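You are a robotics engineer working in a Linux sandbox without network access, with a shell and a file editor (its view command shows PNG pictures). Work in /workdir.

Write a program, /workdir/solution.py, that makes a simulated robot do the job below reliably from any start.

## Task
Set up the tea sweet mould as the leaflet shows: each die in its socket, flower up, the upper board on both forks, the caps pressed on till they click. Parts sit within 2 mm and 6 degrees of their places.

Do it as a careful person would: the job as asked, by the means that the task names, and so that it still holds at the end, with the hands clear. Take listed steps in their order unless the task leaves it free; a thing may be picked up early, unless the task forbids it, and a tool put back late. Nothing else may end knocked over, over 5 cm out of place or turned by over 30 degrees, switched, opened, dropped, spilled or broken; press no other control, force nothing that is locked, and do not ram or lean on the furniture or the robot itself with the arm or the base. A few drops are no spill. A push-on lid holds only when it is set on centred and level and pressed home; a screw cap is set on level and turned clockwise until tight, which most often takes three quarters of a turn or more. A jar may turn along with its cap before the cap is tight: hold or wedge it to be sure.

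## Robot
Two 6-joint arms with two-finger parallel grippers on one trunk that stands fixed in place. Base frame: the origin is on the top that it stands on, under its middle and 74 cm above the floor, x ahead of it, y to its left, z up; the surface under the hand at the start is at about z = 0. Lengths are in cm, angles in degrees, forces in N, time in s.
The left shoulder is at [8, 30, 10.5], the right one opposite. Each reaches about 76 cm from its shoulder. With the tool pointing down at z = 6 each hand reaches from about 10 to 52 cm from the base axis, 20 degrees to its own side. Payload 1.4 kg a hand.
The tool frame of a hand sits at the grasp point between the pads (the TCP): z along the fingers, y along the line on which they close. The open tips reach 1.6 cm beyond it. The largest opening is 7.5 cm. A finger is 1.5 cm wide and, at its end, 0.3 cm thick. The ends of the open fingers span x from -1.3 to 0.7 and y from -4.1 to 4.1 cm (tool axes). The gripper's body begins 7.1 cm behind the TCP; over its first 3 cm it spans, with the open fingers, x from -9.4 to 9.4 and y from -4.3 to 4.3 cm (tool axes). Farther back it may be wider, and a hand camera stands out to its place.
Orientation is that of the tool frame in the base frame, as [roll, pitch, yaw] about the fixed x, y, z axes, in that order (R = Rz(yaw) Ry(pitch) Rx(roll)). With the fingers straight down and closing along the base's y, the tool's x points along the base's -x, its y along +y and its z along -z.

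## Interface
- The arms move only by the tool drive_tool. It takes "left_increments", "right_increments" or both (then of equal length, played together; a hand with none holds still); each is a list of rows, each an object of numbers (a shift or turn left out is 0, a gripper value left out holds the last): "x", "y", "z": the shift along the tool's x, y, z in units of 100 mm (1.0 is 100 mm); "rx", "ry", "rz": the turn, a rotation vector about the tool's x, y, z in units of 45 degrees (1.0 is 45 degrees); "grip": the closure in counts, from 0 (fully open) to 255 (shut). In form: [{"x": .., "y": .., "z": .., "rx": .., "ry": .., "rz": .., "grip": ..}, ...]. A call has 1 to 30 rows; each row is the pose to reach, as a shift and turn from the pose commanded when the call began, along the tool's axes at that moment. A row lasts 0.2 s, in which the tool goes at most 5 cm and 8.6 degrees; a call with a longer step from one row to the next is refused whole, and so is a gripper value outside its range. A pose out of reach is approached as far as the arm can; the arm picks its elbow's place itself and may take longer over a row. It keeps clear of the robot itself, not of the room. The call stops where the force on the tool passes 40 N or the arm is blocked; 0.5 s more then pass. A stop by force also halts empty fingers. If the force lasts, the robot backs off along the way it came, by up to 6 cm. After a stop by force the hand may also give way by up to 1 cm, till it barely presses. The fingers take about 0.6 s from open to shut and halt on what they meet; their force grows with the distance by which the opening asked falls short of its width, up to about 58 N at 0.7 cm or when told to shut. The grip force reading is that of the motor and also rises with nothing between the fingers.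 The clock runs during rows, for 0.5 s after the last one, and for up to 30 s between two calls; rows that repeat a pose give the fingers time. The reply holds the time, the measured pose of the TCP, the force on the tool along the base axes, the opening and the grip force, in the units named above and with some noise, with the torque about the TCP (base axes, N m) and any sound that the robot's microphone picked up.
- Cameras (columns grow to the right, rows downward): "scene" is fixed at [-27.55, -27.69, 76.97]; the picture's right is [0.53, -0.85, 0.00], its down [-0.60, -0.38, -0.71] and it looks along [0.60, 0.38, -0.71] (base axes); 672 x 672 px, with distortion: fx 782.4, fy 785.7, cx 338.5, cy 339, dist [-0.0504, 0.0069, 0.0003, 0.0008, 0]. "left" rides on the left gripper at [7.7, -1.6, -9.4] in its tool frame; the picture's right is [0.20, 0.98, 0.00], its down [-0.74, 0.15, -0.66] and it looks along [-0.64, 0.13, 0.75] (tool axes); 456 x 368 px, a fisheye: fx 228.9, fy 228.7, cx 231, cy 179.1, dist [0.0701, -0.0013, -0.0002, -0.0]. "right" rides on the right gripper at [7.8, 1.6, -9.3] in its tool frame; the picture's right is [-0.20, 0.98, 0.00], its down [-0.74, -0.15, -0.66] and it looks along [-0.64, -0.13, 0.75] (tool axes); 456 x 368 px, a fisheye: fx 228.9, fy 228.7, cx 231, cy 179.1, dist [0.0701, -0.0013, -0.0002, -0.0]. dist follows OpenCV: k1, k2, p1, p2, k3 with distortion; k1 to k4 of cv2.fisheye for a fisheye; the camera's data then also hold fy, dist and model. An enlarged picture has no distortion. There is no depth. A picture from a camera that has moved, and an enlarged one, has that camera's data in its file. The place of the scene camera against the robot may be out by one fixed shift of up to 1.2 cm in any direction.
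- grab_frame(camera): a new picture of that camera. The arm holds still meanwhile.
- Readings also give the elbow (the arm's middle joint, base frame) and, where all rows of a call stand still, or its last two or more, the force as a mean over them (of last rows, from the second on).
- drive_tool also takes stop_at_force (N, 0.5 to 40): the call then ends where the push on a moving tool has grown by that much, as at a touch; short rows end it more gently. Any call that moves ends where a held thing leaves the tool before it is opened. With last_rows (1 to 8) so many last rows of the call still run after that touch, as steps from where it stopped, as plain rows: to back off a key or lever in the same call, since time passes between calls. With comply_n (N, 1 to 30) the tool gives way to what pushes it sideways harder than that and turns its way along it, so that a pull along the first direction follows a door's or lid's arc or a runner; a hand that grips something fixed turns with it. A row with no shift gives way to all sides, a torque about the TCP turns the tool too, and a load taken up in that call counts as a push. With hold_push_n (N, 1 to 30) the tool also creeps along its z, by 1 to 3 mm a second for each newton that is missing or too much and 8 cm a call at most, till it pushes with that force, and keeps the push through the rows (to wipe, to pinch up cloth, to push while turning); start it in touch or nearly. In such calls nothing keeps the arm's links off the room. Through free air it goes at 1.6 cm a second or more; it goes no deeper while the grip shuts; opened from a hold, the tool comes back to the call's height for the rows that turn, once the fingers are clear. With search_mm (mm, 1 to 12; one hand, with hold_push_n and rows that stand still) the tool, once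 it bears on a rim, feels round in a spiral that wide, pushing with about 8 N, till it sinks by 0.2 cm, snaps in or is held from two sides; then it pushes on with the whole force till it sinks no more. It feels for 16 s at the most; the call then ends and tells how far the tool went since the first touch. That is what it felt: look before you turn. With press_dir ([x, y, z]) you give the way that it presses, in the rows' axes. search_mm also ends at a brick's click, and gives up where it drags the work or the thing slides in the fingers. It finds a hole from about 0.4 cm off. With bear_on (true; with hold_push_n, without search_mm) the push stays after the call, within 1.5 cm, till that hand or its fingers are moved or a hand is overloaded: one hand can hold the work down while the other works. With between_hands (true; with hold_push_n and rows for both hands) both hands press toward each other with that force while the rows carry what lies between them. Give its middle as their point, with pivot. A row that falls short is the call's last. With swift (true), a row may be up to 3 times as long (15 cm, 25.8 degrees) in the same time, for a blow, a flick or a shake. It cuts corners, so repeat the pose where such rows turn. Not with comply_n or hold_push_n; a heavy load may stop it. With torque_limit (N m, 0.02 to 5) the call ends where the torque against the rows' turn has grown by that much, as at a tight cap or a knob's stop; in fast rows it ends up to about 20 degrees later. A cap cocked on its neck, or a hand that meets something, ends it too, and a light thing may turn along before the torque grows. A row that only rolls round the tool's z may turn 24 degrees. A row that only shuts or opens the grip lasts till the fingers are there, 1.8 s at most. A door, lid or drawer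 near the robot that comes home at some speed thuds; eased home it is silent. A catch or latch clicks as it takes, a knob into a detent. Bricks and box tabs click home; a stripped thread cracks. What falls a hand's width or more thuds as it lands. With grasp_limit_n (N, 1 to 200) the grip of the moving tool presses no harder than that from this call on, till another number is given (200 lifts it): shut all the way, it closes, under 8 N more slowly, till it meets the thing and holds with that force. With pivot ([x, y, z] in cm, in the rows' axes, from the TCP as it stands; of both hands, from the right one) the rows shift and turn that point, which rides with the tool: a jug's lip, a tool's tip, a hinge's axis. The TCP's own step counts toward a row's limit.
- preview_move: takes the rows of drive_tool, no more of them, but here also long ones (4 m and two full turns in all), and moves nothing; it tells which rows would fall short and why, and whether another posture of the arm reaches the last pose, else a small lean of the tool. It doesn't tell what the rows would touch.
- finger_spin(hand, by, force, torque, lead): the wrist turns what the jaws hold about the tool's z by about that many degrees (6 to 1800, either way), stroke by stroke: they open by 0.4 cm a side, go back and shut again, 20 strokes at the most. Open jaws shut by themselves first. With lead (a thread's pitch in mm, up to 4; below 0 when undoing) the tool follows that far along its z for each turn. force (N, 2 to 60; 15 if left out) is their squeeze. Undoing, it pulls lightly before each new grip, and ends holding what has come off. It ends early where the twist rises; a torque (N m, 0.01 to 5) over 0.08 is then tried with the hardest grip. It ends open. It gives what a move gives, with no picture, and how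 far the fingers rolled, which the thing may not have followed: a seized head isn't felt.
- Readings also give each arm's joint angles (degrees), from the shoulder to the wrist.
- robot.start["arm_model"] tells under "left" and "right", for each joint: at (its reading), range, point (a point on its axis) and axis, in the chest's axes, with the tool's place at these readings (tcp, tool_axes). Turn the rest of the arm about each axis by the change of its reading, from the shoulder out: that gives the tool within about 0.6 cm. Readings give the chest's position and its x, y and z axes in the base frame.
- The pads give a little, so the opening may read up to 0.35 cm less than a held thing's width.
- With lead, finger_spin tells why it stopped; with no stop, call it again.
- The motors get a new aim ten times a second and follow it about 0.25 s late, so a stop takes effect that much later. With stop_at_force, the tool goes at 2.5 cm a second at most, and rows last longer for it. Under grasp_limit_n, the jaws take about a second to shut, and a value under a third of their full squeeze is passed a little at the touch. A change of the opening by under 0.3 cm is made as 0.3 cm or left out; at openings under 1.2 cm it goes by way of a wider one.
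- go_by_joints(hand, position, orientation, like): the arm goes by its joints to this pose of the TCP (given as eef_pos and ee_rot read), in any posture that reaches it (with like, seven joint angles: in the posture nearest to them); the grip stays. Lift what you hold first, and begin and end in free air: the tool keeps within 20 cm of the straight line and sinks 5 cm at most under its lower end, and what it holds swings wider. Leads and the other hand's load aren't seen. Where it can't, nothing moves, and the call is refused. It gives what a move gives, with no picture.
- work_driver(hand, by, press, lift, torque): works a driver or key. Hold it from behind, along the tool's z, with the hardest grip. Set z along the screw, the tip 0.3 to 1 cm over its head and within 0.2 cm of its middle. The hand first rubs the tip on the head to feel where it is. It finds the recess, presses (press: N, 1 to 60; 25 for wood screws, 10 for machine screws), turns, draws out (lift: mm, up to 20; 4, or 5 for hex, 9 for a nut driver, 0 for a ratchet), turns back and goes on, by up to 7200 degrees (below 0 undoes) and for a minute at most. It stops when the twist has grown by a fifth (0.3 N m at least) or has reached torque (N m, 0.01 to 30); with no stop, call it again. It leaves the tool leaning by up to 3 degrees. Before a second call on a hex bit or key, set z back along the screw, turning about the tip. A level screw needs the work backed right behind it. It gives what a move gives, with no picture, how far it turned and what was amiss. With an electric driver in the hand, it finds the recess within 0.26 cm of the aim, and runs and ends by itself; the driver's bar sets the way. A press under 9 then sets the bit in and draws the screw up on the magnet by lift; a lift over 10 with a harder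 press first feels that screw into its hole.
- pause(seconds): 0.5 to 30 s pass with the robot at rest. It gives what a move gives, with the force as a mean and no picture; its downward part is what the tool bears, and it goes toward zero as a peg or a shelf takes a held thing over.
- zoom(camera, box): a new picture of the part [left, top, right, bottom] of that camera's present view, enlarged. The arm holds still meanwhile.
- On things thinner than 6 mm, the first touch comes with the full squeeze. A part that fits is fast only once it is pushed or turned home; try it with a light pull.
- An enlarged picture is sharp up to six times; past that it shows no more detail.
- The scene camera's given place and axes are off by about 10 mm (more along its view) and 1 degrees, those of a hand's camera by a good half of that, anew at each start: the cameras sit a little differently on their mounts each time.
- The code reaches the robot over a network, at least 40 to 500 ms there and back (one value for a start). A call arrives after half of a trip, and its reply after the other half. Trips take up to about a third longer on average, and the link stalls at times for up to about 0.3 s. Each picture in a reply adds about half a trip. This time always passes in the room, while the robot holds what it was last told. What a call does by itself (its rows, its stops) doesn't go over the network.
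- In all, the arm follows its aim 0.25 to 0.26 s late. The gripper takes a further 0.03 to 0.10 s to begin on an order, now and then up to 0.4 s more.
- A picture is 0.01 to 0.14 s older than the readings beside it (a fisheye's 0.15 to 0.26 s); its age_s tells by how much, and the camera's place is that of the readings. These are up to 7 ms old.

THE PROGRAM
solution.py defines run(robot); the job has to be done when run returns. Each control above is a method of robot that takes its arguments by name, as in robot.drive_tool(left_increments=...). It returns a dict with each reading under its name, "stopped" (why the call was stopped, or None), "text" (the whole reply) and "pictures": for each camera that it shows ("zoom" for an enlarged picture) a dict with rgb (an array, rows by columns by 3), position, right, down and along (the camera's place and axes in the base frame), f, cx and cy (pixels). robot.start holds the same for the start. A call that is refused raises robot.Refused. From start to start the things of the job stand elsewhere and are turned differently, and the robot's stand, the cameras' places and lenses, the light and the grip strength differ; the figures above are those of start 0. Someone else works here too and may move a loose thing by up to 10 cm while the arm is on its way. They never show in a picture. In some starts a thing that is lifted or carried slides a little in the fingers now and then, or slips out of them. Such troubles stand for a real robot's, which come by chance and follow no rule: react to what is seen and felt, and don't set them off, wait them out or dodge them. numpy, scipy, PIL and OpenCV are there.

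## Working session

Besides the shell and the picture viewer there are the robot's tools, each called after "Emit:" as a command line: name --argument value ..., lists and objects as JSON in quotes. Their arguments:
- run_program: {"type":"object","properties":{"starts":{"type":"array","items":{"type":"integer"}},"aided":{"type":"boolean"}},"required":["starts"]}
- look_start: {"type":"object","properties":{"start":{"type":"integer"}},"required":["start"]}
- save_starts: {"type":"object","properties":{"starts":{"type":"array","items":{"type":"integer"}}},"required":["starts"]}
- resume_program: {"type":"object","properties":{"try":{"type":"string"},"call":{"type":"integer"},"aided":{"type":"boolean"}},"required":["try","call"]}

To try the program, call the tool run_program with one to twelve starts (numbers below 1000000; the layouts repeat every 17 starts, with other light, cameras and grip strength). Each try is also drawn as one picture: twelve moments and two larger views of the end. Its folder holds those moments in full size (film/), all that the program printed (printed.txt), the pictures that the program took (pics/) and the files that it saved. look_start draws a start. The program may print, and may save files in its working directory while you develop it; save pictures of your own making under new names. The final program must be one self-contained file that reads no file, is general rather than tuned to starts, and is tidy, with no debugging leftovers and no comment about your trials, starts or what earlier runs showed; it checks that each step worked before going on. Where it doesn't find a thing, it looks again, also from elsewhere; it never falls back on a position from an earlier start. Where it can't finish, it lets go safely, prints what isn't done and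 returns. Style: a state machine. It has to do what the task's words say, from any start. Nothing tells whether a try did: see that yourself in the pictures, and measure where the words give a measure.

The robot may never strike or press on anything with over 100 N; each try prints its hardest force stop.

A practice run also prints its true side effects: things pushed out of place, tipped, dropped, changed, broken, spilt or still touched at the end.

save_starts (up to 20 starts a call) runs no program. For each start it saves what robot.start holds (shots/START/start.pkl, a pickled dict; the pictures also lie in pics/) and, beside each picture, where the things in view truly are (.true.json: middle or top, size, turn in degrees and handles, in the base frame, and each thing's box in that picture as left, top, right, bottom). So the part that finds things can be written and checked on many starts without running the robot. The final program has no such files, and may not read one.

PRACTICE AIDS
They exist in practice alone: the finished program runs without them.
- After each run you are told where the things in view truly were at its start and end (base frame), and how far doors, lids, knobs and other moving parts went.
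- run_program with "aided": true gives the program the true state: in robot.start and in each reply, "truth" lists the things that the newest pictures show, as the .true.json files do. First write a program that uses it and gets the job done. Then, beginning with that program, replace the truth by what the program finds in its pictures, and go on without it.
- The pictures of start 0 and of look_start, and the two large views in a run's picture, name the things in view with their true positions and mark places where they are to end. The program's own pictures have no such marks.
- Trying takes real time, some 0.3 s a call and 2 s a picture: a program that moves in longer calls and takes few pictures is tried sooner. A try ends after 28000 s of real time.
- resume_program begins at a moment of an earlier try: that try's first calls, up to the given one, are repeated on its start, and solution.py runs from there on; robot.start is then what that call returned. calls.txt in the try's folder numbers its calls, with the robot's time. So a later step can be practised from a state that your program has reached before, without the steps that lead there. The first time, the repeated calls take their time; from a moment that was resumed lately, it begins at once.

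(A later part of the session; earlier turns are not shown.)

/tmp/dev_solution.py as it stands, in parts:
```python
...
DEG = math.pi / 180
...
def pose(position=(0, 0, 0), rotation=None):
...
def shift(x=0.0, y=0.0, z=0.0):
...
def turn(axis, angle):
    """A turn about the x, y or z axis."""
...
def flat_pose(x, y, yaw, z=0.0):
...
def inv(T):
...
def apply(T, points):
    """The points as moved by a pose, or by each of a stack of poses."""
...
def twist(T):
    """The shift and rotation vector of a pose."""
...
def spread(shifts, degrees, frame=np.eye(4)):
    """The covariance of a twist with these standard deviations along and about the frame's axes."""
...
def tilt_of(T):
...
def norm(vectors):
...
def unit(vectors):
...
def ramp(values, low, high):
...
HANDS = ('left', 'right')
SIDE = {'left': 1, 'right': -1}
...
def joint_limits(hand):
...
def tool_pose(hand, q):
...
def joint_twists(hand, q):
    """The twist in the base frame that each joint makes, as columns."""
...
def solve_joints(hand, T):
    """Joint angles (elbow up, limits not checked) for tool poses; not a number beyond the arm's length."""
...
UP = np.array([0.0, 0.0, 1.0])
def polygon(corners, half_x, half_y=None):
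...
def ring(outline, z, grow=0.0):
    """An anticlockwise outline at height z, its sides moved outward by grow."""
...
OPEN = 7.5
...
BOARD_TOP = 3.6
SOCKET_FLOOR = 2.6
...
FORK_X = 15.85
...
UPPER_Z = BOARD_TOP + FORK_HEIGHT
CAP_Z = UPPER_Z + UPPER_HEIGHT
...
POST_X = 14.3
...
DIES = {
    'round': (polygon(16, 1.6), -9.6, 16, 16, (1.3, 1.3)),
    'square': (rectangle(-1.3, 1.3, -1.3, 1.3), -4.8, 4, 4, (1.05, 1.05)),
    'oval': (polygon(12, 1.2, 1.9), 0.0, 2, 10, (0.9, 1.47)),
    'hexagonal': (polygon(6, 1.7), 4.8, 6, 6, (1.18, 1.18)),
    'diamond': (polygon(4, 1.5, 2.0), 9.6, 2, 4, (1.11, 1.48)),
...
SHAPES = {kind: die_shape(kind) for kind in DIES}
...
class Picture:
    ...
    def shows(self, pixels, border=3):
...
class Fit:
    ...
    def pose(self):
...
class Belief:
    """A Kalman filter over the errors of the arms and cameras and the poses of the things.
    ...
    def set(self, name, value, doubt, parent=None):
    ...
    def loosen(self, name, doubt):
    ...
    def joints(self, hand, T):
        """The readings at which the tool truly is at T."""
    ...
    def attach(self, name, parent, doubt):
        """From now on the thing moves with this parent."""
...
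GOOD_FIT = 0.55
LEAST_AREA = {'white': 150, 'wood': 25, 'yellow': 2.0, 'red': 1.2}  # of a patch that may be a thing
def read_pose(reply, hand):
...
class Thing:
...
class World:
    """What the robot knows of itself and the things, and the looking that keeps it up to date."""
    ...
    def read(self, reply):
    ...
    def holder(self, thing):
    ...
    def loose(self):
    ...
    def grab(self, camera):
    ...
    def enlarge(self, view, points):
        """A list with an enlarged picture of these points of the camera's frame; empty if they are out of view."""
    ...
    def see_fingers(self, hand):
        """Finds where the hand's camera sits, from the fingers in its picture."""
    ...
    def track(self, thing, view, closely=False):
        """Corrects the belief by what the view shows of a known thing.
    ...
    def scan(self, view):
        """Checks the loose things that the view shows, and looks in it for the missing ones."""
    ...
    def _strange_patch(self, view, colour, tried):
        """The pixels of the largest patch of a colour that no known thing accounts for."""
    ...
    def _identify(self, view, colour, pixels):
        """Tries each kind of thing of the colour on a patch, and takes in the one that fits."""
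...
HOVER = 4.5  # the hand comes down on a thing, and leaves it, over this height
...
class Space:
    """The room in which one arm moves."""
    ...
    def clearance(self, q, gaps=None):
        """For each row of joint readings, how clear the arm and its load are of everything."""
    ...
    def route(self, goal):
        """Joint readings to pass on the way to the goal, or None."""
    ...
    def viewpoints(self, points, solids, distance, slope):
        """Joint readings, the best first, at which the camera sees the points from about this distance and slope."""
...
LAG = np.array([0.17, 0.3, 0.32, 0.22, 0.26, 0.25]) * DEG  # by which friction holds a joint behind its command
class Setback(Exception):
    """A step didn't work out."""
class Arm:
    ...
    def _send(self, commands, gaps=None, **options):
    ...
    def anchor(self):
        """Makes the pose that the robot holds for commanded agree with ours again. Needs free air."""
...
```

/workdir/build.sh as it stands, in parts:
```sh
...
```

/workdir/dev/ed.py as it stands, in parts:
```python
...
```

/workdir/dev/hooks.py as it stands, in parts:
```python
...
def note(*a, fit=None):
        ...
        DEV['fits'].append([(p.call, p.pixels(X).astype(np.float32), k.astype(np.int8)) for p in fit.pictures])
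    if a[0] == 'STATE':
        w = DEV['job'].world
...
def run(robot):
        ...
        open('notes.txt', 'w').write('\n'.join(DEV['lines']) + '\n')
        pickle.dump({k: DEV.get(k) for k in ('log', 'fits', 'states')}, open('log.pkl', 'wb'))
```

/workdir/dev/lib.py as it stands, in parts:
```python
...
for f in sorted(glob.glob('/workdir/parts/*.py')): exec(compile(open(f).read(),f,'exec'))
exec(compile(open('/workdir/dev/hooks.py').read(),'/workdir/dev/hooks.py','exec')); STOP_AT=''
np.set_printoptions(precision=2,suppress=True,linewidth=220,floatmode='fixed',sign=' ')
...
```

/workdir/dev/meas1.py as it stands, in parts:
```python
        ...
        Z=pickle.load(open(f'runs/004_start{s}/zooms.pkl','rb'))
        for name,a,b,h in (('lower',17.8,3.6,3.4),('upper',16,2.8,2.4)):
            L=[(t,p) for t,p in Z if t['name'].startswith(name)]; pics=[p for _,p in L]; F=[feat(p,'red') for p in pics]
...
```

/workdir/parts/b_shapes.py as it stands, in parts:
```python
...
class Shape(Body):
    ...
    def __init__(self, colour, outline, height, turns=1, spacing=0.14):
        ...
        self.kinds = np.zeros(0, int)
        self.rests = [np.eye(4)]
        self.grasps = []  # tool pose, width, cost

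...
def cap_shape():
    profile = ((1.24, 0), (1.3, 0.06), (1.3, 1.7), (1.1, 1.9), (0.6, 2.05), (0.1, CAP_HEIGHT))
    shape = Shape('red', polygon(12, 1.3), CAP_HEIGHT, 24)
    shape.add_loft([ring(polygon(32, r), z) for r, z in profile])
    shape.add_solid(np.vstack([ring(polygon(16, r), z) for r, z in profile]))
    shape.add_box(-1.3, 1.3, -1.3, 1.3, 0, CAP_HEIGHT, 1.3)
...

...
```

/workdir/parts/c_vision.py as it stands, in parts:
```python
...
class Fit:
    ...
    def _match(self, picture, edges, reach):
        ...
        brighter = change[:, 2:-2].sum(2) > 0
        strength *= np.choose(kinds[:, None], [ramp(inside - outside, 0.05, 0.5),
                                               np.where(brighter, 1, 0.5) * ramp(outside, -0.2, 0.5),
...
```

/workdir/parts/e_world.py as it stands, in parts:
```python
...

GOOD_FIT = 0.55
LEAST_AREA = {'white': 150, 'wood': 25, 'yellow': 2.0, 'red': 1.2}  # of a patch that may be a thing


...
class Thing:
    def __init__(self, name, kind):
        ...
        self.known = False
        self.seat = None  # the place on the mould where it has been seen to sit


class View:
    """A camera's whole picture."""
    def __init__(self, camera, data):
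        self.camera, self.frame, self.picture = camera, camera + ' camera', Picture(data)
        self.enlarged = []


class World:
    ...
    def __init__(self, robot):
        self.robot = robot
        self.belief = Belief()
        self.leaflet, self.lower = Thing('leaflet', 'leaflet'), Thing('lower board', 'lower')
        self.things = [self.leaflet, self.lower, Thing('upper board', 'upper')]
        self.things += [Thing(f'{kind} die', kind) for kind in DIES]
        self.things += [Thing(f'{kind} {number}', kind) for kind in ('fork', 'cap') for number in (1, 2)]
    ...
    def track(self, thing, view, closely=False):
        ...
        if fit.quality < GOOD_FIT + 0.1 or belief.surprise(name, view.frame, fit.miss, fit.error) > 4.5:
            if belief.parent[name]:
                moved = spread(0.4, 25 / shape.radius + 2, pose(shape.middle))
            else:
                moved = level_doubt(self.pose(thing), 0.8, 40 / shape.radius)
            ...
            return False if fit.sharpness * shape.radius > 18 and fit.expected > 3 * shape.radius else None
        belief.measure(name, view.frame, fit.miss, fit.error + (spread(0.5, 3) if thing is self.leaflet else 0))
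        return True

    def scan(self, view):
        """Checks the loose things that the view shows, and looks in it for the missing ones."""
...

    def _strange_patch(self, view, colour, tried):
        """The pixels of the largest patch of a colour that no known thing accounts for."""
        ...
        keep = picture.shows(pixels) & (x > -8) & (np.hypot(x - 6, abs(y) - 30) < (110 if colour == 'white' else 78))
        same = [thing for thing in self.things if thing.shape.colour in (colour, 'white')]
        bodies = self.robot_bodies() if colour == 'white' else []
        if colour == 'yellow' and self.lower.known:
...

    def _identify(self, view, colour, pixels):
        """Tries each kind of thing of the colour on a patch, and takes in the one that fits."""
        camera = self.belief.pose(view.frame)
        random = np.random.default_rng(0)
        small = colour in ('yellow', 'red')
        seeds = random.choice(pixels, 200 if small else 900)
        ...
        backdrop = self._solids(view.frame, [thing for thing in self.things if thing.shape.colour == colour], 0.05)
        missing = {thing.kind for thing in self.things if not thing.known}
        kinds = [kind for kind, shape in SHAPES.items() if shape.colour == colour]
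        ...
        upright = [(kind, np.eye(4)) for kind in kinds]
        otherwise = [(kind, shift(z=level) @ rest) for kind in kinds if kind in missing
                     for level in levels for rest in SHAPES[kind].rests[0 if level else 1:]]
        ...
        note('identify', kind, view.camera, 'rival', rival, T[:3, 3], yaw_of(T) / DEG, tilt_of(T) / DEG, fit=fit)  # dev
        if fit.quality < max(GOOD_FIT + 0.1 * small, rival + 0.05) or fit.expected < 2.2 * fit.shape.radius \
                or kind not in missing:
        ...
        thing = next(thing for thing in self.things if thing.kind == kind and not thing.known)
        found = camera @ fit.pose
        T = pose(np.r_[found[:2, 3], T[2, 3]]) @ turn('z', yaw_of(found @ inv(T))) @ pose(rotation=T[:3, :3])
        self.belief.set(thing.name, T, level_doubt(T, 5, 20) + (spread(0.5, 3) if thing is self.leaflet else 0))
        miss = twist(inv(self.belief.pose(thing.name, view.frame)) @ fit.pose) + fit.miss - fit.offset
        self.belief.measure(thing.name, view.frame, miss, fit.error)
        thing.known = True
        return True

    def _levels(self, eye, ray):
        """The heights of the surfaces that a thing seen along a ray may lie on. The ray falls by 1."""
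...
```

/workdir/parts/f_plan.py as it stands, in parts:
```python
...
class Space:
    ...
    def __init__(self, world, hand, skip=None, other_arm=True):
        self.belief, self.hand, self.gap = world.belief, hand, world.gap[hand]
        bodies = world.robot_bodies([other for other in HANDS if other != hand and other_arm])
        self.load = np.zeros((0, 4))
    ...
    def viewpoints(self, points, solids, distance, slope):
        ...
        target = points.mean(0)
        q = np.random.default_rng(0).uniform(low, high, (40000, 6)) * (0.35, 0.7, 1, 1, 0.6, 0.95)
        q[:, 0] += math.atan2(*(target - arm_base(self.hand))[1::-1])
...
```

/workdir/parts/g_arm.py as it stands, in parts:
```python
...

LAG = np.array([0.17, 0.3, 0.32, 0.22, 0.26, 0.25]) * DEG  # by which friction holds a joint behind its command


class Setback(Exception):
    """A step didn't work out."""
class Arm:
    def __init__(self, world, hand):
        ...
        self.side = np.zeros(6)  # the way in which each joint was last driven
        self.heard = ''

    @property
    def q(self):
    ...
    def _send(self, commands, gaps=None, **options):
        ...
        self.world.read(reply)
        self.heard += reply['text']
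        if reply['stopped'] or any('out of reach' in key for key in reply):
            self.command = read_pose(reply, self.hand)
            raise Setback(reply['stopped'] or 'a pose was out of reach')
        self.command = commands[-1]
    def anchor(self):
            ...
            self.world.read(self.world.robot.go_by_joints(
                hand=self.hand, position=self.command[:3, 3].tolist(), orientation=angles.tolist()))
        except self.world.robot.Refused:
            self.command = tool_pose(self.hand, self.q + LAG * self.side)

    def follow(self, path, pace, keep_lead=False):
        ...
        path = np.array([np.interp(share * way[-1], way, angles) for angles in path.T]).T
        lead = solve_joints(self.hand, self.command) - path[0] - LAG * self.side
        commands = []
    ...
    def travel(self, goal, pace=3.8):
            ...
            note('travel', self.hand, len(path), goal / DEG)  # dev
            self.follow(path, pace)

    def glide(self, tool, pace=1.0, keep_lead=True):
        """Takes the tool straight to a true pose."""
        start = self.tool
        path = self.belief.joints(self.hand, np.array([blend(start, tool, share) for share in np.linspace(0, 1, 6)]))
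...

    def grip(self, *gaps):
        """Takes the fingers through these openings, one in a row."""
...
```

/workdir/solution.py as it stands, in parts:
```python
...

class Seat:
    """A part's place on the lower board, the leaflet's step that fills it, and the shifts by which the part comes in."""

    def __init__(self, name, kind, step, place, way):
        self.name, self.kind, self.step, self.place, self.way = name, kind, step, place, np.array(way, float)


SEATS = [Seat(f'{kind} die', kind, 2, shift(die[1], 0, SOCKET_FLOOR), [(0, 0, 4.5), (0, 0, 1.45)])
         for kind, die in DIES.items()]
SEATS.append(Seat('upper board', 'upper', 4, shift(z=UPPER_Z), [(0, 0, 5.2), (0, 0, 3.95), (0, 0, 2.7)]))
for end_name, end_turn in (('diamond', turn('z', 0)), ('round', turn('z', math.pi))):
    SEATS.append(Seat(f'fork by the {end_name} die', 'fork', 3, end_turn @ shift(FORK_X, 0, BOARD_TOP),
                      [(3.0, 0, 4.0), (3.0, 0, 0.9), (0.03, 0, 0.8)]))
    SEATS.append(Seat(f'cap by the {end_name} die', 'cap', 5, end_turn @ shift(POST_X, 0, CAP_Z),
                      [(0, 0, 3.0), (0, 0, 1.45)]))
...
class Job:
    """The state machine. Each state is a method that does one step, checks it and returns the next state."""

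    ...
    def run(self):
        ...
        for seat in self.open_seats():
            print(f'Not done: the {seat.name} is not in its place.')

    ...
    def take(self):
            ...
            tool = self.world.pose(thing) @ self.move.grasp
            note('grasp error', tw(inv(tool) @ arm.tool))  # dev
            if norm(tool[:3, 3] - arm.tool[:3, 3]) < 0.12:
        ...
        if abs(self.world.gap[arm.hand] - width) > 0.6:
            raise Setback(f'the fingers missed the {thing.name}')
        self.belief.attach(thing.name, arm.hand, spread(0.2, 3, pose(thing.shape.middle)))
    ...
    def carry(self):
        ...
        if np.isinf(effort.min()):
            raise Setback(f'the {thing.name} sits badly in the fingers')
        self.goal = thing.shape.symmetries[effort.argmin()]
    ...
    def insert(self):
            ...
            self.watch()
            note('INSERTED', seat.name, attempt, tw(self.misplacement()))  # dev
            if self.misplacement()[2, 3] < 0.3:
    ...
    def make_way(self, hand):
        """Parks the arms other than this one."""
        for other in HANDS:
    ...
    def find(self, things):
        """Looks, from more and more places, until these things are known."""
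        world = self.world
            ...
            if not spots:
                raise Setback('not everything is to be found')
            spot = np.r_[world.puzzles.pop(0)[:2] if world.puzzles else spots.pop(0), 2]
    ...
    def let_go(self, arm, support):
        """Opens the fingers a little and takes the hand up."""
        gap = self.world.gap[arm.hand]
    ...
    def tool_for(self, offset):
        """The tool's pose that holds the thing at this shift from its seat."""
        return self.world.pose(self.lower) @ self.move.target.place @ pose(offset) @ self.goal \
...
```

View /tmp/a.png

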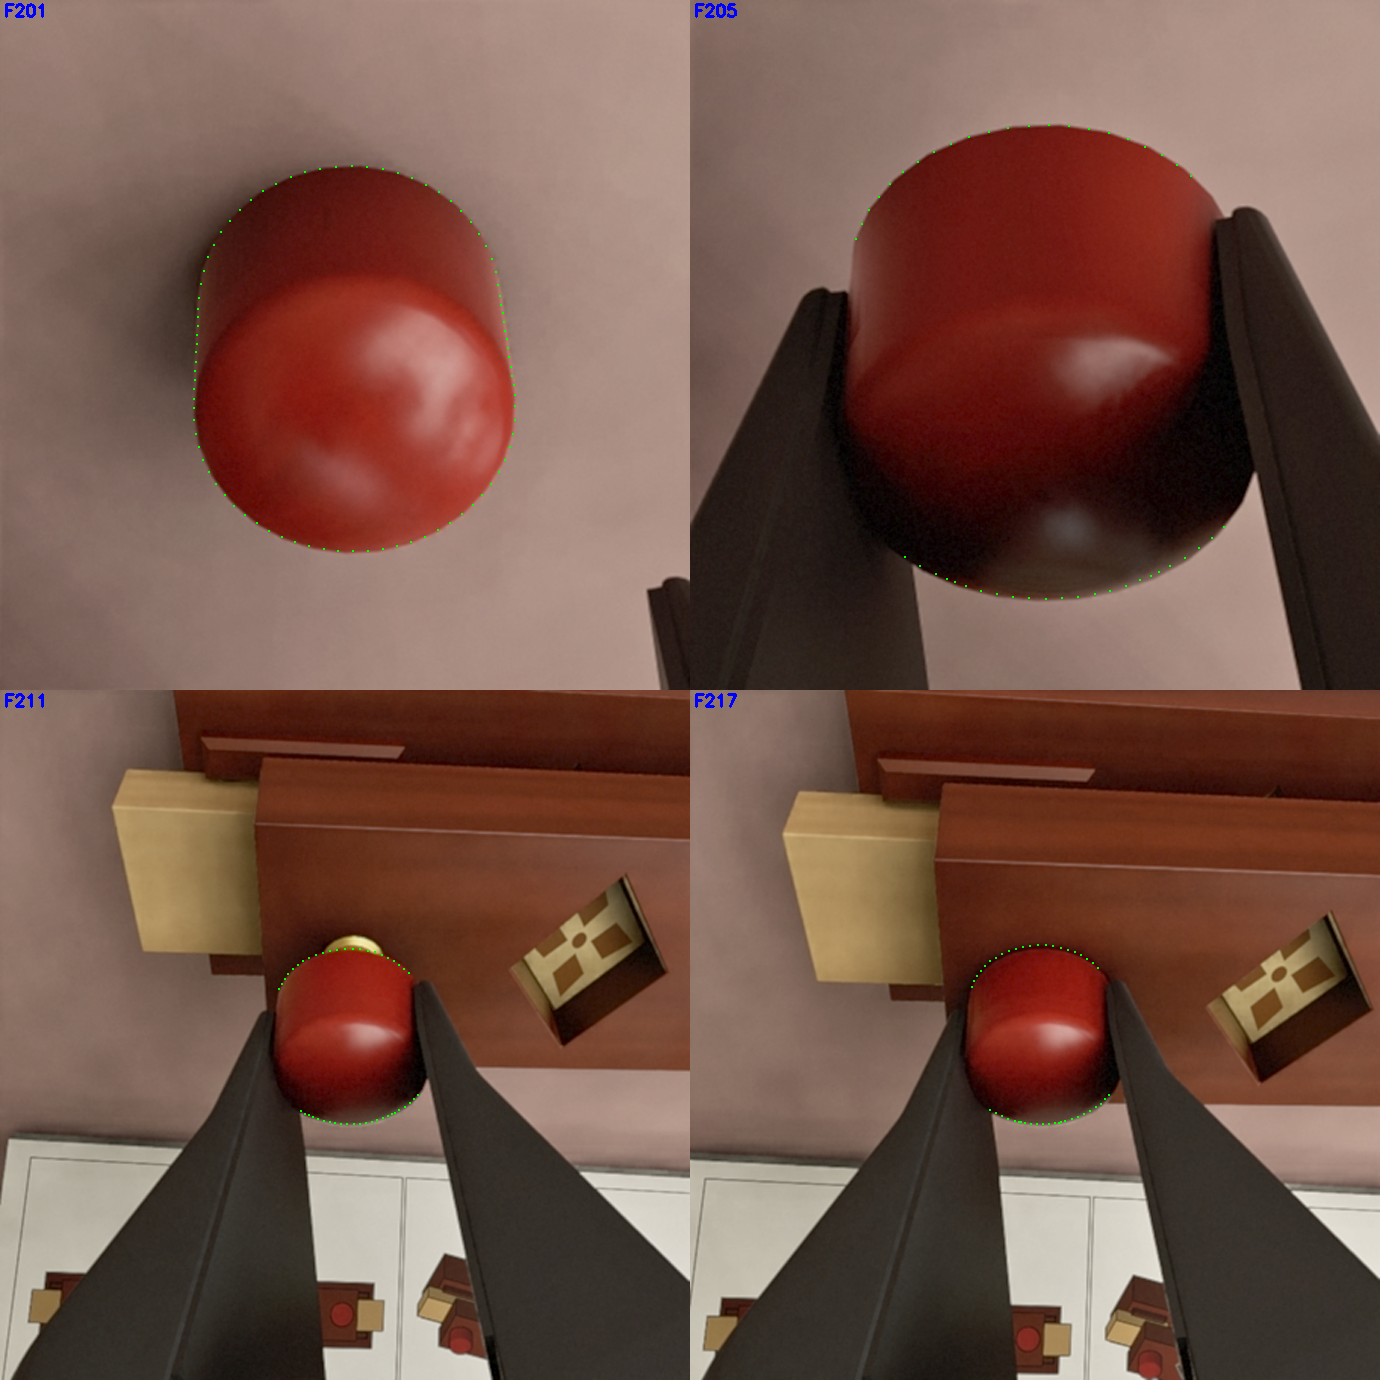

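```bash
cd /workdir && cp -r parts old/parts_v2
cd dev && cat > /tmp/e.py <<'EOF'
from ed import *
# ---- arm
sub('g',"""by which friction holds a joint behind its command
""","""by which friction holds a joint behind its command
STIFFNESS = np.array([80, 80, 80, 10, 10, 10]) * 100  # of the joints, in N cm a radian
MOST_LEAD = np.array([1, 2, 2, 4, 4, 3]) * DEG
""")
sub('g',"        self.heard = ''\n","        self.heard = ''\n        self.adrift = True  # whether the robot's commanded pose may differ from ours\n")
sub('g',"""        self.heard += reply['text']
""","""        self.heard += str(reply.get('heard', ''))
""")
sub('g',"""            self.command = read_pose(reply, self.hand)
            raise""","""            self.command, self.adrift = read_pose(reply, self.hand), True
            raise""")
sub('g',"""orientation=angles.tolist()))
""","""orientation=angles.tolist()))
            self.adrift = False
""")
sub('g',"lead = solve_joints(self.hand, self.command) - path[0] - LAG * self.side","lead = np.clip(solve_joints(self.hand, self.command) - path[0] - LAG * self.side, -MOST_LEAD, MOST_LEAD)")
sub('g',"""            self.follow(path, pace)

""","""            self.follow(path, pace)
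        if self.adrift:
            self.anchor()

""")
sub('g',"""    def grip(self, *gaps):""",'''    def lift(self, height, pace=1.0):
        """Takes the tool straight up, and eases off whatever it has leant on."""
        self.glide(shift(z=height) @ self.tool, pace, keep_lead=False)

    def push(self, point, forces):
        """Leans on a point with these forces, one in a row, and eases off again."""
        forces = np.vstack([np.linspace(0, forces[0], 5)[1:], forces, np.linspace(forces[-1], 0, 5)[1:]])
        torques = np.c_[forces, np.cross(point, forces)] @ joint_twists(self.hand, self.q)
        low, high = joint_limits(self.hand)
        q = solve_joints(self.hand, self.command) + torques / STIFFNESS
        self._send(tool_pose(self.hand, np.clip(q, low + DEG / 2, high - DEG / 2)))

    def grip(self, *gaps):''')
# ---- plan: shared random numbers
sub('f',"""        self.belief, self.hand, self.gap = world.belief, hand, world.gap[hand]
""","""        self.belief, self.hand, self.gap, self.random = world.belief, hand, world.gap[hand], world.random
""")
sub('f',"        random = np.random.default_rng(0)\n        for count","        random = self.random\n        for count")
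sub('f',"q = np.random.default_rng(0).uniform(low","q = self.random.uniform(low")
# ---- vision
sub('c',"""[ramp(inside - outside, 0.05, 0.5),""","""[np.maximum(ramp(inside - outside, 0.05, 0.5), self.shape.gloss),""")
sub('b',"""        self.rests = [np.eye(4)]
""","""        self.gloss = 0.0  # the trust in an outline that doesn't show the colour
        self.rests = [np.eye(4)]
""")
sub('b',"""CAP_HEIGHT, 24)
""","""CAP_HEIGHT, 24)
    shape.gloss = 0.4
""")
# ---- world
sub('e',"""        self.belief = Belief()
""","""        self.belief, self.random = Belief(), np.random.default_rng(0)
""")
sub('e',"""        self.seat = None  # the place on the mould where it has been seen to sit
""","""        self.seat = None  # the place on the mould where it has been seen to sit
        self.clicked = False
        self.setbacks = 0
""")
sub('e',"        self.enlarged = []\n","        self.enlarged = []\n        self.seen = set()\n")
sub('e',"""> 4.5:
            if belief.parent[name]:
                moved = spread(0.4, 25 / shape.radius + 2, pose(shape.middle))""","""> 4.5:
            if not closely and not view.enlarged:
                return self.track(thing, view, closely=True)
            if belief.parent[name]:
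                moved = spread(0.5, 25 / shape.radius + 3, pose(shape.middle))""")
sub('e',"""if thing is self.leaflet else 0))
        return True
""","""if thing is self.leaflet else 0))
        view.seen.add(thing)
        return True
""")
between('e',"    def scan(self, view):","    def _strange_patch",'''    def scan(self, view, near=None):
        """Checks the loose things that the view shows, and looks in it for the others; if asked, near a spot only."""
        for thing in sorted(self.loose(), key=lambda thing: thing is not self.lower):
            if thing in view.seen or near is not None and (
                    thing is self.leaflet or norm(apply(self.pose(thing), thing.shape.skin) - near).min() > NEAR):
                continue
            if self.track(thing, view) is False and thing is not self.leaflet:
                note('  GONE', thing.name)  # dev
                thing.known = False
        for colour in LEAST_AREA:
            if colour == 'white' and self.leaflet.known:
                continue
            tried = np.zeros(view.picture.size[::-1], bool)
            for _ in range(12):
                unseen = [thing for thing in self.things if thing.shape.colour == colour
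                          and not (thing in view.seen or thing.seat or self.holder(thing))]
                pixels = self._strange_patch(view, colour, tried, near) if unseen else None
                if pixels is None:
                    break
                if not self._identify(view, unseen, pixels):
                    tried[pixels[:, 1], pixels[:, 0]] = True

''')
sub('e',"def _strange_patch(self, view, colour, tried):","def _strange_patch(self, view, colour, tried, near):")
sub('e',"""        same = [thing for thing in self.things if thing.shape.colour in (colour, 'white')]
""","""        if near is not None:
            keep &= np.hypot(x - near[0], y - near[1]) < NEAR
        same = [thing for thing in self.things if thing.shape.colour in (colour, 'white', 'red')]
""")
sub('e',"GOOD_FIT = 0.55\n","GOOD_FIT = 0.55\nNEAR = 14\n")
sub('e','''    def _identify(self, view, colour, pixels):
        """Tries each kind of thing of the colour on a patch, and takes in the one that fits."""
        camera = self.belief.pose(view.frame)
        random = np.random.default_rng(0)
''','''    def _identify(self, view, unseen, pixels):
        """Tries each kind of thing of its colour on a patch, and takes in the one that fits if it is unseen."""
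        camera, colour, random = self.belief.pose(view.frame), unseen[0].shape.colour, self.random
''')
sub('e',"missing = {thing.kind for thing in self.things if not thing.known}","missing = {thing.kind for thing in unseen if not thing.known}")
between('e',"        if fit.quality < max(GOOD_FIT + 0.1 * small","        T = pose(np.r_[found[:2, 3]",'''        found = camera @ fit.pose
        distances = {thing: norm(self.pose(thing)[:2, 3] - found[:2, 3]) if thing.known else 3
                     for thing in unseen if thing.kind == kind and (fit.quality > 0.8 or not thing.known)}
        if fit.quality < max(GOOD_FIT + 0.1 * small, rival + 0.05) or fit.expected < 2.2 * fit.shape.radius \\
                or min(distances.values(), default=NEAR) >= NEAR:
            self.puzzles.append(np.median(spots, 0))
            return False
        thing = min(distances, key=distances.get)
''')
sub('e',"        thing.known = True\n        return True","        thing.known = True\n        view.seen.add(thing)\n        return True")
EOF
PYTHONDONTWRITEBYTECODE=1 python - < /tmp/e.py && python - <<'EOF'
import re
p='/workdir/dev/hooks.py'; s=open(p).read()
s=s.replace("    if a[0] == 'STATE':","""        DEV.setdefault('refit', []).append(dict(line=s, kind=next((n for n, v in SHAPES.items() if v is fit.shape), None), guess=fit.guess, doubt=fit.doubt, pose=fit.pose, error=fit.error,
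            blockers=[b.astype(np.float32) for b in fit.blockers], backdrop=[b.astype(np.float32) for b in fit.backdrop], calls=[p.call for p in fit.pictures], table=fit.pictures[0].table_colour))
    if a[0] == 'STATE':""")
s=s.replace("('log', 'fits', 'states')","('log', 'fits', 'states', 'refit')")
open(p,'w').write(s)
EOF
```

```text
(no output)
```

```bash
cd /workdir && cat > parts/h_job.py <<'EOF'
# ---------------------------------------------------------------- choosing moves

class Seat:
    """A part's place on the lower board, the leaflet's step that fills it, and the shifts by which the part comes in."""

    def __init__(self, name, kind, step, place, way, leeway=0.3):
        self.name, self.kind, self.step, self.place, self.way = name, kind, step, place, np.array(way, float)
        self.leeway = leeway

    def misplacement(self, T):
        """How a part at T, in the lower board's frame, is off this place."""
        options = inv(self.place) @ T @ SHAPES[self.kind].symmetries
        return options[np.trace(options, axis1=1, axis2=2).argmax()]

    def foot_shifts(self, T):
        foot = ring(SHAPES[self.kind].outline, 0)
        return apply(self.misplacement(T), foot) - foot

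    def holds(self, T):
        off = twist(self.misplacement(T))
        return (abs(off[:3]) < self.leeway).all() and norm(off[3:]) < 12 * DEG and self.foot_shifts(T)[:, 2].max() < 0.36


SEATS = [Seat(f'{kind} die', kind, 2, shift(die[1], 0, SOCKET_FLOOR), [(0, 0, 4.5), (0, 0, 1.45)])
         for kind, die in DIES.items()]
SEATS.append(Seat('upper board', 'upper', 4, shift(z=UPPER_Z), [(0, 0, 5.2), (0, 0, 3.95), (0, 0, 2.7)]))
for end_name, end_turn in (('diamond', turn('z', 0)), ('round', turn('z', math.pi))):
    SEATS.append(Seat(f'fork by the {end_name} die', 'fork', 3, end_turn @ shift(FORK_X, 0, BOARD_TOP),
                      [(3.0, 0, 4.0), (3.0, 0, 0.9), (0.03, 0, 0.8)], (0.14, 0.2, 0.2)))
    SEATS.append(Seat(f'cap by the {end_name} die', 'cap', 5, end_turn @ shift(POST_X, 0, CAP_Z),
                      [(0, 0, 3.0), (0, 0, 1.45)]))

PICK_SPARE, RELEASE_SPARE = 1.8, 0.9  # by how much the fingers open wider than a thing
REGRASP_COST = 6.0


class Move:
    """One pick and place: to a seat, or to a pose on the table from where the thing is gripped anew."""

    def __init__(self, cost, thing, hand, grasp, width, target):
        self.cost, self.thing, self.hand, self.grasp, self.width, self.target = cost, thing, hand, grasp, width, target


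def table_spots(thing, now, space):
    """Poses, clear of everything, at which a thing that is now at this pose may be set down."""
    random, rests = space.random, thing.shape.rests[:2 if tilt_of(now) > 60 * DEG else 1]
    poses = []
    for _ in range(1500):
        x, y, yaw = random.uniform((14, -46, 0), (44, 46, 2 * math.pi))
        T = flat_pose(x, y * random.choice((0.4, 1)), yaw) @ rests[random.integers(len(rests))]
        if space.distance(apply(T, thing.shape.skin)).min() > 3:
            poses.append(T)
            if len(poses) == 60 * len(rests):
                break
    return poses


def plan_move(world, thing, seats, direct=True, regrasp=False):
    """The easiest first move that takes a thing toward one of the seats. Setbacks make the choice vary."""
    shape, now = thing.shape, world.pose(thing)
    tools, widths, costs = (np.array(column) for column in zip(*shape.grasps))
    grasps = shape.symmetries[:, None] @ tools
    spaces = [Space(world, hand, thing, other_arm=False) for hand in HANDS]

    def efforts(T, spare, lifts=(HOVER * UP,)):
        """By hand, symmetry and grasp."""
        gaps = np.tile(np.minimum(widths + spare, OPEN), len(grasps))
        return np.array([space.effort((T @ grasps).reshape(-1, 4, 4), gaps, lifts).reshape(grasps.shape[:2])
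                         for space in spaces])

    goals = [world.pose(world.lower) @ seat.place for seat in seats]
    targets = list(seats)
    onward = np.array([1.5 * efforts(T, RELEASE_SPARE, seat.way[::-1] @ T[:3, :3].T).min(1)
                       for T, seat in zip(goals, seats)]) + costs
    if regrasp:
        spots = table_spots(thing, now, spaces[0])
        at_spot = np.array([efforts(T, PICK_SPARE).min(1) for T in spots]).reshape(-1, *onward.shape[1:])
        targets += spots
        for _ in range(3):
            rest_of_way = (at_spot + onward.min(0)).min((1, 2), keepdims=True)
            onward = np.vstack([onward[:len(seats)], at_spot + costs + rest_of_way + REGRASP_COST])
    if not direct:
        onward[:len(seats)] = np.inf
    picks = efforts(now, PICK_SPARE)
    total = picks + max(thing.setbacks - 1, 0) * world.random.uniform(0, 2, picks.shape) + onward[:, :, None]
    target, hand, symmetry, grasp = np.unravel_index(total.argmin(), total.shape)
    return Move(total.min(), thing, HANDS[hand], grasps[symmetry, grasp], widths[grasp], targets[target])


EOF
cat > parts/i_job.py <<'EOF'
# ---------------------------------------------------------------- the job

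MOST_SETBACKS = 14
SEARCH_SPOTS = ((38, 0), (18, 14), (18, -14), (48, 32), (48, -32), (22, 46), (22, -46), (58, 12), (58, -12),
                (4, 14), (4, -14), (64, 36), (64, -36), (44, 56), (44, -56), (4, 52), (4, -52))


def parked(hand):
    return np.array([60 * SIDE[hand], -22, 98, 80, 0, 0]) * DEG


class Job:
    """The state machine. Each state is a method that does one step, checks it and returns the next state."""

    def __init__(self, robot):
        self.world = World(robot)
        self.belief, self.lower = self.world.belief, self.world.lower
        self.arms = {hand: Arm(self.world, hand) for hand in HANDS}
        self.move = None
        self.setbacks = 0
        self.after_setback = self.prepare
        self.checked_step = 2  # the step of the leaflet for which the mould has been seen to be ready

    def run(self):
        state = self.prepare
        while state and self.setbacks < MOST_SETBACKS + 4:
            note('STATE', state.__name__)  # dev
            try:
                state = state()
            except (Setback, self.world.robot.Refused) as trouble:
                note('SETBACK', trouble)  # dev
                self.setbacks += 1
                if self.setbacks == MOST_SETBACKS:
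                    print(f'Giving up: {trouble}.')
                state = self.recover
        for seat in self.open_seats():
            print(f'Not done: the {seat.name} is not in its place.')

    # states

    def prepare(self):
        """Swings the arms out of the way and finds where their cameras sit."""
        for hand, arm in self.arms.items():
            raised = arm.q - np.array([0, 14, 0, 0, 0, 0]) * DEG
            aside = parked(hand) - np.array([10 * SIDE[hand] * (self.setbacks % 5), 0, 0, 0, 0, 0]) * DEG
            arm.follow([arm.q, raised, np.r_[arm.q[0], aside[1:]], aside], 3.8)
            arm.anchor()
            arm.grip(4.0)
            if not self.world.see_fingers(hand):
                raise Setback(f'the {hand} fingers don\'t show')
            arm.grip(OPEN)
        self.after_setback = self.survey
        return self.survey

    def survey(self):
        """Finds all things, and lets both hands see the lower board from far and near."""
        self.find([self.world.leaflet, self.lower])
        board = apply(self.world.pose(self.lower), self.lower.shape.skin)
        for hand in HANDS:
            for distance, slope in ((38, 50), (24, 70)):
                self.look_from(hand, board, distance, slope, self.lower)
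                self.world.scan(self.world.grab(hand))
        self.find(self.world.things)
        self.after_setback = self.inspect
        return self.choose

    def inspect(self):
        """Sees whether all that is on the mould still sits in its place."""
        world = self.world
        self.find(world.things)
        covered = DIES if world.upper.seat else ()
        for end in (-1, 1):
            things = [thing for thing in world.things if self.on_mould(thing) and thing.kind not in covered
                      and end * self.on_board(thing)[0, 3] > -1]
            if things:
                points = apply(world.pose(self.lower), np.linspace((end * 2, 0, 10), (end * 19, 0, 10), 6))
                hand = self.look_at(points, 22, 60)
                view = world.grab(hand)
                view.enlarged = world.enlarge(view, apply(inv(self.belief.pose(view.frame)), points - 6 * UP))
                if world.track(self.lower, view) is False:
                    self.lower.known = False
                    raise Setback('the lower board has moved')
                for thing in things:
                    self.judge(thing, world.track(thing, view, closely=thing is not world.upper))
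        self.checked_step = self.step()
        return self.choose

    def choose(self):
        """Picks the next move: first for what lies loose on the mould, then the easiest of the leaflet's step."""
        world, step = self.world, self.step()
        self.move = None
        if step > self.checked_step:
            return self.inspect
        if not self.open_seats() or any(thing.clicked for thing in world.things) and step < STEPS['cap']:
            return self.finish
        self.find(world.things)
        wanted = [thing for thing in world.loose() if STEPS.get(thing.kind) == step]
        strays = [thing for thing in world.things if self.on_mould(thing)
                  and (not thing.seat or thing is world.upper and step < STEPS['upper'])]

        def plan(thing, regrasp=False):
            seats = [seat for seat in SEATS if seat.kind == thing.kind and seat in self.open_seats() + [thing.seat]]
            return plan_move(world, thing, seats, thing in wanted, regrasp)

        for things in (strays, wanted):
            for move in sorted(map(plan, things), key=lambda move: move.cost):
                move = move if move.cost < REGRASP_COST + 4 else plan(move.thing, regrasp=True)
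                note('PLAN', move.thing.name, move.hand, move.cost, getattr(move.target, 'name', 'table'), 180 - tilt_of(self.world.pose(move.thing) @ move.grasp) / DEG)  # dev
                if np.isfinite(move.cost):
                    self.move = move
                    return self.approach
        raise Setback(f'the {wanted[0].name} can\'t be reached')

    def approach(self):
        """Brings the open fingers over the thing, looks whether all is still as planned, and comes down."""
        world, arm, thing = self.world, self.arm, self.move.thing
        planned = world.pose(thing)
        self.make_way(arm.hand)
        arm.grip(self.move.width + PICK_SPARE)
        arm.travel(self.belief.joints(arm.hand, self.over_thing(HOVER)))
        view = world.grab(arm.hand)
        thing.known = bool(world.track(thing, view, closely=True))
        world.puzzles = []
        world.scan(view, planned[:3, 3])
        if not thing.known or norm(apply(inv(planned) @ world.pose(thing), thing.shape.skin) - thing.shape.skin).max() > 2:
            world.puzzles.append(planned[:3, 3])
            raise Setback(f'the {thing.name} is not where it was')
        arm.glide(self.over_thing(HOVER - 1))
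        if not world.track(thing, world.grab(arm.hand), closely=True):
            self.lose(thing)
            raise Setback(f'the {thing.name} is not where it was')
        tools = self.over_thing(0)[None]
        if np.isinf(Space(world, arm.hand, thing).effort(tools, np.array([world.gap[arm.hand]]), [], True)[0]):
            raise Setback(f'there is no room to grip the {thing.name}')
        arm.glide(tools[0])
        return self.take

    def take(self):
        """Grips the thing, lifts it and sees how it sits in the fingers."""
        world, arm, thing, width = self.world, self.arm, self.move.thing, self.move.width
        if world.track(thing, world.grab(arm.hand)) is False:
            self.lose(thing)
            raise Setback(f'the {thing.name} is not between the fingers')
        for _ in range(3):
            note('grasp error', tw(inv(self.over_thing(0)) @ arm.tool))  # dev
            if norm(self.over_thing(0)[:3, 3] - arm.tool[:3, 3]) < 0.12:
                break
            arm.glide(self.over_thing(0))
        arm.grip(width + 0.6, width, width - 0.6, 0)
        note('gap', world.gap[arm.hand], width)  # dev
        if abs(world.gap[arm.hand] - width) > 0.6:
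            self.lose(thing)
            raise Setback(f'the fingers missed the {thing.name}')
        thing.seat = None
        self.belief.attach(thing.name, arm.hand, spread(0.2, 3, pose(thing.shape.middle)))
        arm.lift(HOVER)
        if not world.track(thing, world.grab(arm.hand), closely=True):
            raise Setback(f'the {thing.name} doesn\'t show in the fingers')
        note('in hand', tw(self.belief.pose(thing.name, arm.hand) @ self.move.grasp))  # dev
        return self.carry if isinstance(self.move.target, Seat) else self.set_down

    def carry(self):
        """Takes the thing over its seat."""
        arm, thing, seat = self.arm, self.move.thing, self.move.target
        T = self.world.pose(self.lower) @ seat.place
        lifts = seat.way[::-1] @ T[:3, :3].T
        goal = self.easiest(T @ thing.shape.symmetries, lifts)
        arm.travel(self.belief.joints(arm.hand, pose(lifts[-1]) @ goal @ self.belief.pose(arm.hand, thing.name)), 2.8)
        self.watch()
        return self.insert

    def insert(self):
        """Lines the thing up by sight and lowers it. Where it catches, a light circling push helps it in."""
        arm, thing, seat = self.arm, self.move.thing, self.move.target
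        arm.heard = ''
        first = 1
        for _ in range(4):
            if all(self.align(offset) for offset in seat.way[first:]):
                arm.glide(self.tool_for(-0.25 * UP), 0.4)
                self.watch()
                note('INSERTED', seat.name, tw(seat.misplacement(self.on_board(thing))))  # dev
                if self.height() > 0.25:
                    arm.push(self.world.pose(thing)[:3, 3], np.tile(ring(polygon(8, 2.0), -5), (2, 1)))
                    self.watch()
                    note('WIGGLED', seat.name, tw(seat.misplacement(self.on_board(thing))))  # dev
                if self.height() < 0.3:
                    return self.press if thing.kind == 'cap' else self.release
            first = max(1, np.count_nonzero(seat.way[:, 2] > self.height() + 0.2) - 1)
            arm.lift(max(seat.way[first, 2] - self.height(), 0.5))
        raise Setback(f'the {seat.name} doesn\'t go in')

    def press(self):
        """Presses the cap straight down, harder and harder, until it clicks."""
        arm, thing = self.arm, self.move.thing
        for force in (14, 20, 26, 31, 35):
            arm.push(self.world.pose(thing)[:3, 3], np.linspace(0.6, 1, 5)[[0, 1, 2, 3, 4, 4, 4, 2, 0], None] * force * -UP)
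            note('PRESSED', force, arm.heard)  # dev
            if 'snap' in arm.heard or 'click' in arm.heard:
                thing.clicked = True
                return self.release
        raise Setback(f'the {self.move.target.name} doesn\'t click')

    def release(self):
        """Lets go, and sees whether the thing stays in its place."""
        thing, seat = self.move.thing, self.move.target
        self.let_go(self.lower.name)
        self.judge(thing, self.watch())
        if thing.seat is not seat:
            raise Setback(f'the {seat.name} is not in its place')
        return self.choose

    def set_down(self):
        """Puts the thing on the table and finds it there anew."""
        world, arm, thing = self.world, self.arm, self.move.thing
        goal = self.easiest(self.move.target @ thing.shape.symmetries, [HOVER * UP])
        for height in (HOVER, 0.5, -0.15):
            tool = shift(z=height) @ goal @ self.belief.pose(arm.hand, thing.name)
            if height == HOVER:
                arm.travel(self.belief.joints(arm.hand, tool), 2.8)
                world.track(thing, world.grab(arm.hand), closely=True)
            else:
                arm.glide(tool, 0.7)
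        self.let_go(None)
        self.lose(thing)
        world.scan(world.grab(arm.hand), goal[:3, 3])
        return self.choose if self.setbacks < MOST_SETBACKS else self.finish

    def recover(self):
        """Frees the hand after a setback. What it still holds goes back on the table."""
        if self.move:
            world, arm, thing = self.world, self.arm, self.move.thing
            thing.setbacks += 1
            world.read(world.robot.pause(seconds=1.5))
            held = world.holder(thing)
            if held and world.gap[arm.hand] < 1:
                self.lose(thing)
            elif held and not (thing.clicked or 'snap' in arm.heard):
                arm.heard = ''
                self.checked_step = 0
                self.rise()
                spots = np.array(table_spots(thing, world.pose(thing), Space(world, arm.hand, thing))).reshape(-1, 1, 4, 4)
                self.move.target = self.easiest((spots @ thing.shape.symmetries).reshape(-1, 4, 4), [HOVER * UP])
                return self.set_down
            elif held:
                thing.clicked = thing.kind == 'cap'
                self.let_go(self.lower.name)
            arm.grip(world.gap[arm.hand] + 0.6)
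            move, self.move = self.move, None
            self.rise(self.arms[move.hand])
            arm.grip(OPEN)
        return self.after_setback if self.setbacks < MOST_SETBACKS else self.finish

    def finish(self):
        """Takes both hands clear."""
        self.make_way(None)

    # what the states share

    @property
    def arm(self):
        return self.arms[self.move.hand]

    def open_seats(self):
        return [seat for seat in SEATS if all(thing.seat is not seat for thing in self.world.things)]

    def step(self):
        return min((STEPS[seat.kind] for seat in self.open_seats()), default=math.inf)

    def on_board(self, thing):
        return self.belief.pose(thing.name, self.lower.name)

    def on_mould(self, thing):
        if not thing.known or thing.kind not in STEPS:
            return False
        points = apply(self.on_board(thing), thing.shape.skin)
        return ((abs(points[:, :2]) < self.lower.shape.outline.max(0) - 0.3).all(1) & (points[:, 2] > BOARD_TOP)).any()

    def judge(self, thing, seen):
        """Notes in which seat, if any, a thing sits that has just been looked for."""
        if seen is False and not thing.clicked:
            self.lose(thing)
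            return
        T = self.on_board(thing)
        seat = min((seat for seat in SEATS if seat.kind == thing.kind), key=lambda seat: norm(seat.place[:3, 3] - T[:3, 3]))
        note('JUDGED', seat.name, seen, seat.holds(T), tw(seat.misplacement(T)))  # dev
        thing.seat = seat if (thing.clicked if thing.kind == 'cap' else seat.holds(T)) else None
        if self.belief.parent[thing.name] is None:
            self.belief.attach(thing.name, self.lower.name, spread(0.1, 2 / thing.shape.radius))

    def lose(self, thing):
        """Forgets where a thing is. The search for it begins where it was."""
        self.world.puzzles = [self.world.pose(thing)[:3, 3]]
        thing.known, thing.seat = False, None

    def make_way(self, hand):
        """Parks the arms other than this one."""
        for other in HANDS:
            if other != hand:
                self.arms[other].travel(parked(other))

    def rise(self, arm=None):
        arm = arm or self.arm
        for _ in range(2):
            if Space(self.world, arm.hand).clearance(arm.q[None])[0] < 1.5 or arm.tool[2, 3] < 7:
                arm.lift(3)

    def look_from(self, hand, points, distance, slope, thing=None):
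        self.make_way(hand)
        space = Space(self.world, hand)
        blockers = self.world.blockers(None, thing, [other for other in HANDS if other != hand])
        for q in space.viewpoints(points, blockers, distance, slope * DEG)[:3]:
            path = space.route(q)
            if path is not None:
                self.arms[hand].follow(path, 3.8)
                return True
        return False

    def look_at(self, points, distance, slope):
        """Brings the nearer hand's camera to the points, else the other's, and tells which."""
        for hand in HANDS[::1 if points[:, 1].mean() > 0 else -1]:
            if self.look_from(hand, points, distance, slope):
                break
        return hand

    def find(self, things):
        """Looks, from more and more places, until these things are known."""
        world = self.world
        spots = world.puzzles[:2] + [None] + list(SEARCH_SPOTS)
        for _ in range(30):
            if all(thing.known for thing in things):
                world.puzzles = []
                return
            if not spots:
                break
            spot, world.puzzles = spots.pop(0), []
            if spot is None:
                self.make_way(None)
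                world.scan(world.grab('scene'))
                spots = world.puzzles[:4] + spots
            else:
                hand = self.look_at(np.r_[spot[:2], 2][None], 28, world.random.uniform(50, 75))
                world.scan(world.grab(hand))
        raise Setback('not everything is to be found')

    def over_thing(self, height):
        """The tool's pose at this height over the planned grasp."""
        tool = self.world.pose(self.move.thing) @ self.move.grasp
        return pose(height * unit(UP - tool[:3, 1] * tool[2, 1])) @ tool

    def easiest(self, poses, lifts):
        """Of these poses of the held thing, the one that the hand reaches best."""
        hand, thing = self.move.hand, self.move.thing
        gaps = np.full(len(poses), self.move.width + 0.5)
        effort = Space(self.world, hand, thing).effort(poses @ self.belief.pose(hand, thing.name), gaps, lifts, True)
        if not np.isfinite(effort).any():
            raise Setback(f'the {thing.name} sits badly in the fingers')
        return poses[effort.argmin()]

    def let_go(self, support):
        """Opens the fingers a little and takes the hand up."""
        arm, thing = self.arm, self.move.thing
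        gap = self.world.gap[arm.hand]
        self.belief.attach(thing.name, support, spread(0.2, 8 / thing.shape.radius))
        arm.grip(gap + 0.2, gap + RELEASE_SPARE, gap + RELEASE_SPARE)
        arm.heard = ''
        arm.lift(3, 0.8)

    def watch(self):
        """Looks at the mould and at the thing in work, and tells whether that shows."""
        world, thing, view = self.world, self.move.thing, self.world.grab(self.arm.hand)
        middle = apply(self.belief.pose(thing.name, view.frame), thing.shape.middle)
        view.enlarged = world.enlarge(view, middle + 4.2 * np.r_[np.eye(3), -np.eye(3)])
        if world.track(self.lower, view) is False:
            self.lose(self.lower)
            world.scan(view)
            raise Setback('the lower board has moved')
        self.belief.loosen(thing.name, spread(0.02, 1 / thing.shape.radius))
        return world.track(thing, view)

    def height(self):
        """Of the thing in work over its seat."""
        return self.move.target.misplacement(self.on_board(self.move.thing))[2, 3]

    def tool_for(self, offset):
        """The tool's pose that holds the thing at this shift from its seat."""
        seat = self.move.target
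        place = self.world.pose(self.lower) @ seat.place
        return place @ pose(offset) @ inv(place @ seat.misplacement(self.on_board(self.move.thing))) @ self.arm.tool

    def align(self, offset):
        """Brings the thing to this shift from its seat, by sight. Gives False if something holds it up."""
        def error():
            return norm((self.move.target.foot_shifts(self.on_board(self.move.thing)) - offset) * (1, 1, 0.3)).max()

        for look in range(4):
            for nudge in range(4):
                self.arm.glide(self.tool_for(offset), 0.7)
                note('  nudge', error(), tw(inv(pose(offset)) @ self.move.target.misplacement(self.on_board(self.move.thing))))  # dev
                if error() < 0.08:
                    break
                if nudge and self.height() > offset[2] + 0.5:
                    return False
            self.watch()
            note('align', error(), tw(inv(pose(offset)) @ self.move.target.misplacement(self.on_board(self.move.thing))))  # dev
            if error() < 0.1 + 0.02 * look:
                break
        return True


def run(robot):
    Job(robot).run()
EOF
cd dev && python - <<'EOF'
from ed import *
sub('h','''class Seat:
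    """A part's place on the lower board, the leaflet's step that fills it, and the shifts by which the part comes in."""

    def __init__(self, name, kind, step, place, way, leeway=0.3):
        self.name, self.kind, self.step, self.place, self.way = name, kind, step, place, np.array(way, float)
        self.leeway = leeway
''','''STEPS = dict.fromkeys(DIES, 2) | {'fork': 3, 'upper': 4, 'cap': 5}  # as the leaflet numbers them


class Seat:
    """A part's place on the lower board, and the shifts by which the part comes in."""

    def __init__(self, name, kind, place, way, leeway=0.3):
        self.name, self.kind, self.place, self.way, self.leeway = name, kind, place, np.array(way, float), leeway
''')
sub('h',"kind, 2, shift","kind, shift"); sub('h',"'upper', 4, ","'upper', "); sub('h',"'fork', 3, ","'fork', "); sub('h',"'cap', 5, ","'cap', ")
sub('e',"""        self.things = [self.leaflet, self.lower, Thing('upper board', 'upper')]
""","""        self.upper = Thing('upper board', 'upper')
        self.things = [self.leaflet, self.lower, self.upper]
""")
EOF
cd .. && mv parts/h_job.py parts/h_moves.py && ./build.sh && cat dev/t1.py | head -30
```

```text
1908 solution.py
from lib import *
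import json
class Fake:
    Refused=KeyError
    def __init__(s,i): s.start=pickle.load(open('../shots/%d/start.pkl'%i,'rb'))
    def grab_frame(s,camera): return {'pictures':{camera:s.start['pictures'][camera]}}
    def zoom(s,camera,box): return {'pictures':{'zoom':s.start['pictures'][camera]}}
j=Job(Fake(int(sys.argv[1]))); w=j.world; t=time.time()
w.see_fingers('left'); w.see_fingers('right')
w.scan(w.grab('scene')); print('\n'.join(DEV['lines'])); print(time.time()-t)
for th in w.things[2:]:
    if th.known:
        t=time.time(); m=plan_move(w,th,[s for s in SEATS if s.kind==th.kind],False); print(th.name,m.hand,m.cost,time.time()-t)
        sp=Space(w,m.hand); t=time.time(); r=sp.route(w.belief.joints(m.hand,shift(z=HOVER)@w.pose(th)@m.grasp)); print('  route',r is not None and len(r),time.time()-t)
t=time.time(); m=plan_move(w,w.things[2],[s for s in SEATS if s.kind=='upper'],True); print(m.cost,time.time()-t)
t=time.time(); print(sp.viewpoints(apply(w.pose(w.lower),w.lower.shape.skin),w.blockers(None,w.lower,[]),30,1)[:2]/DEG,time.time()-t)
print(tool_pose('left',j.parked('left'))[:3,3],sp.clearance(j.parked(sp.hand)[None]))
```

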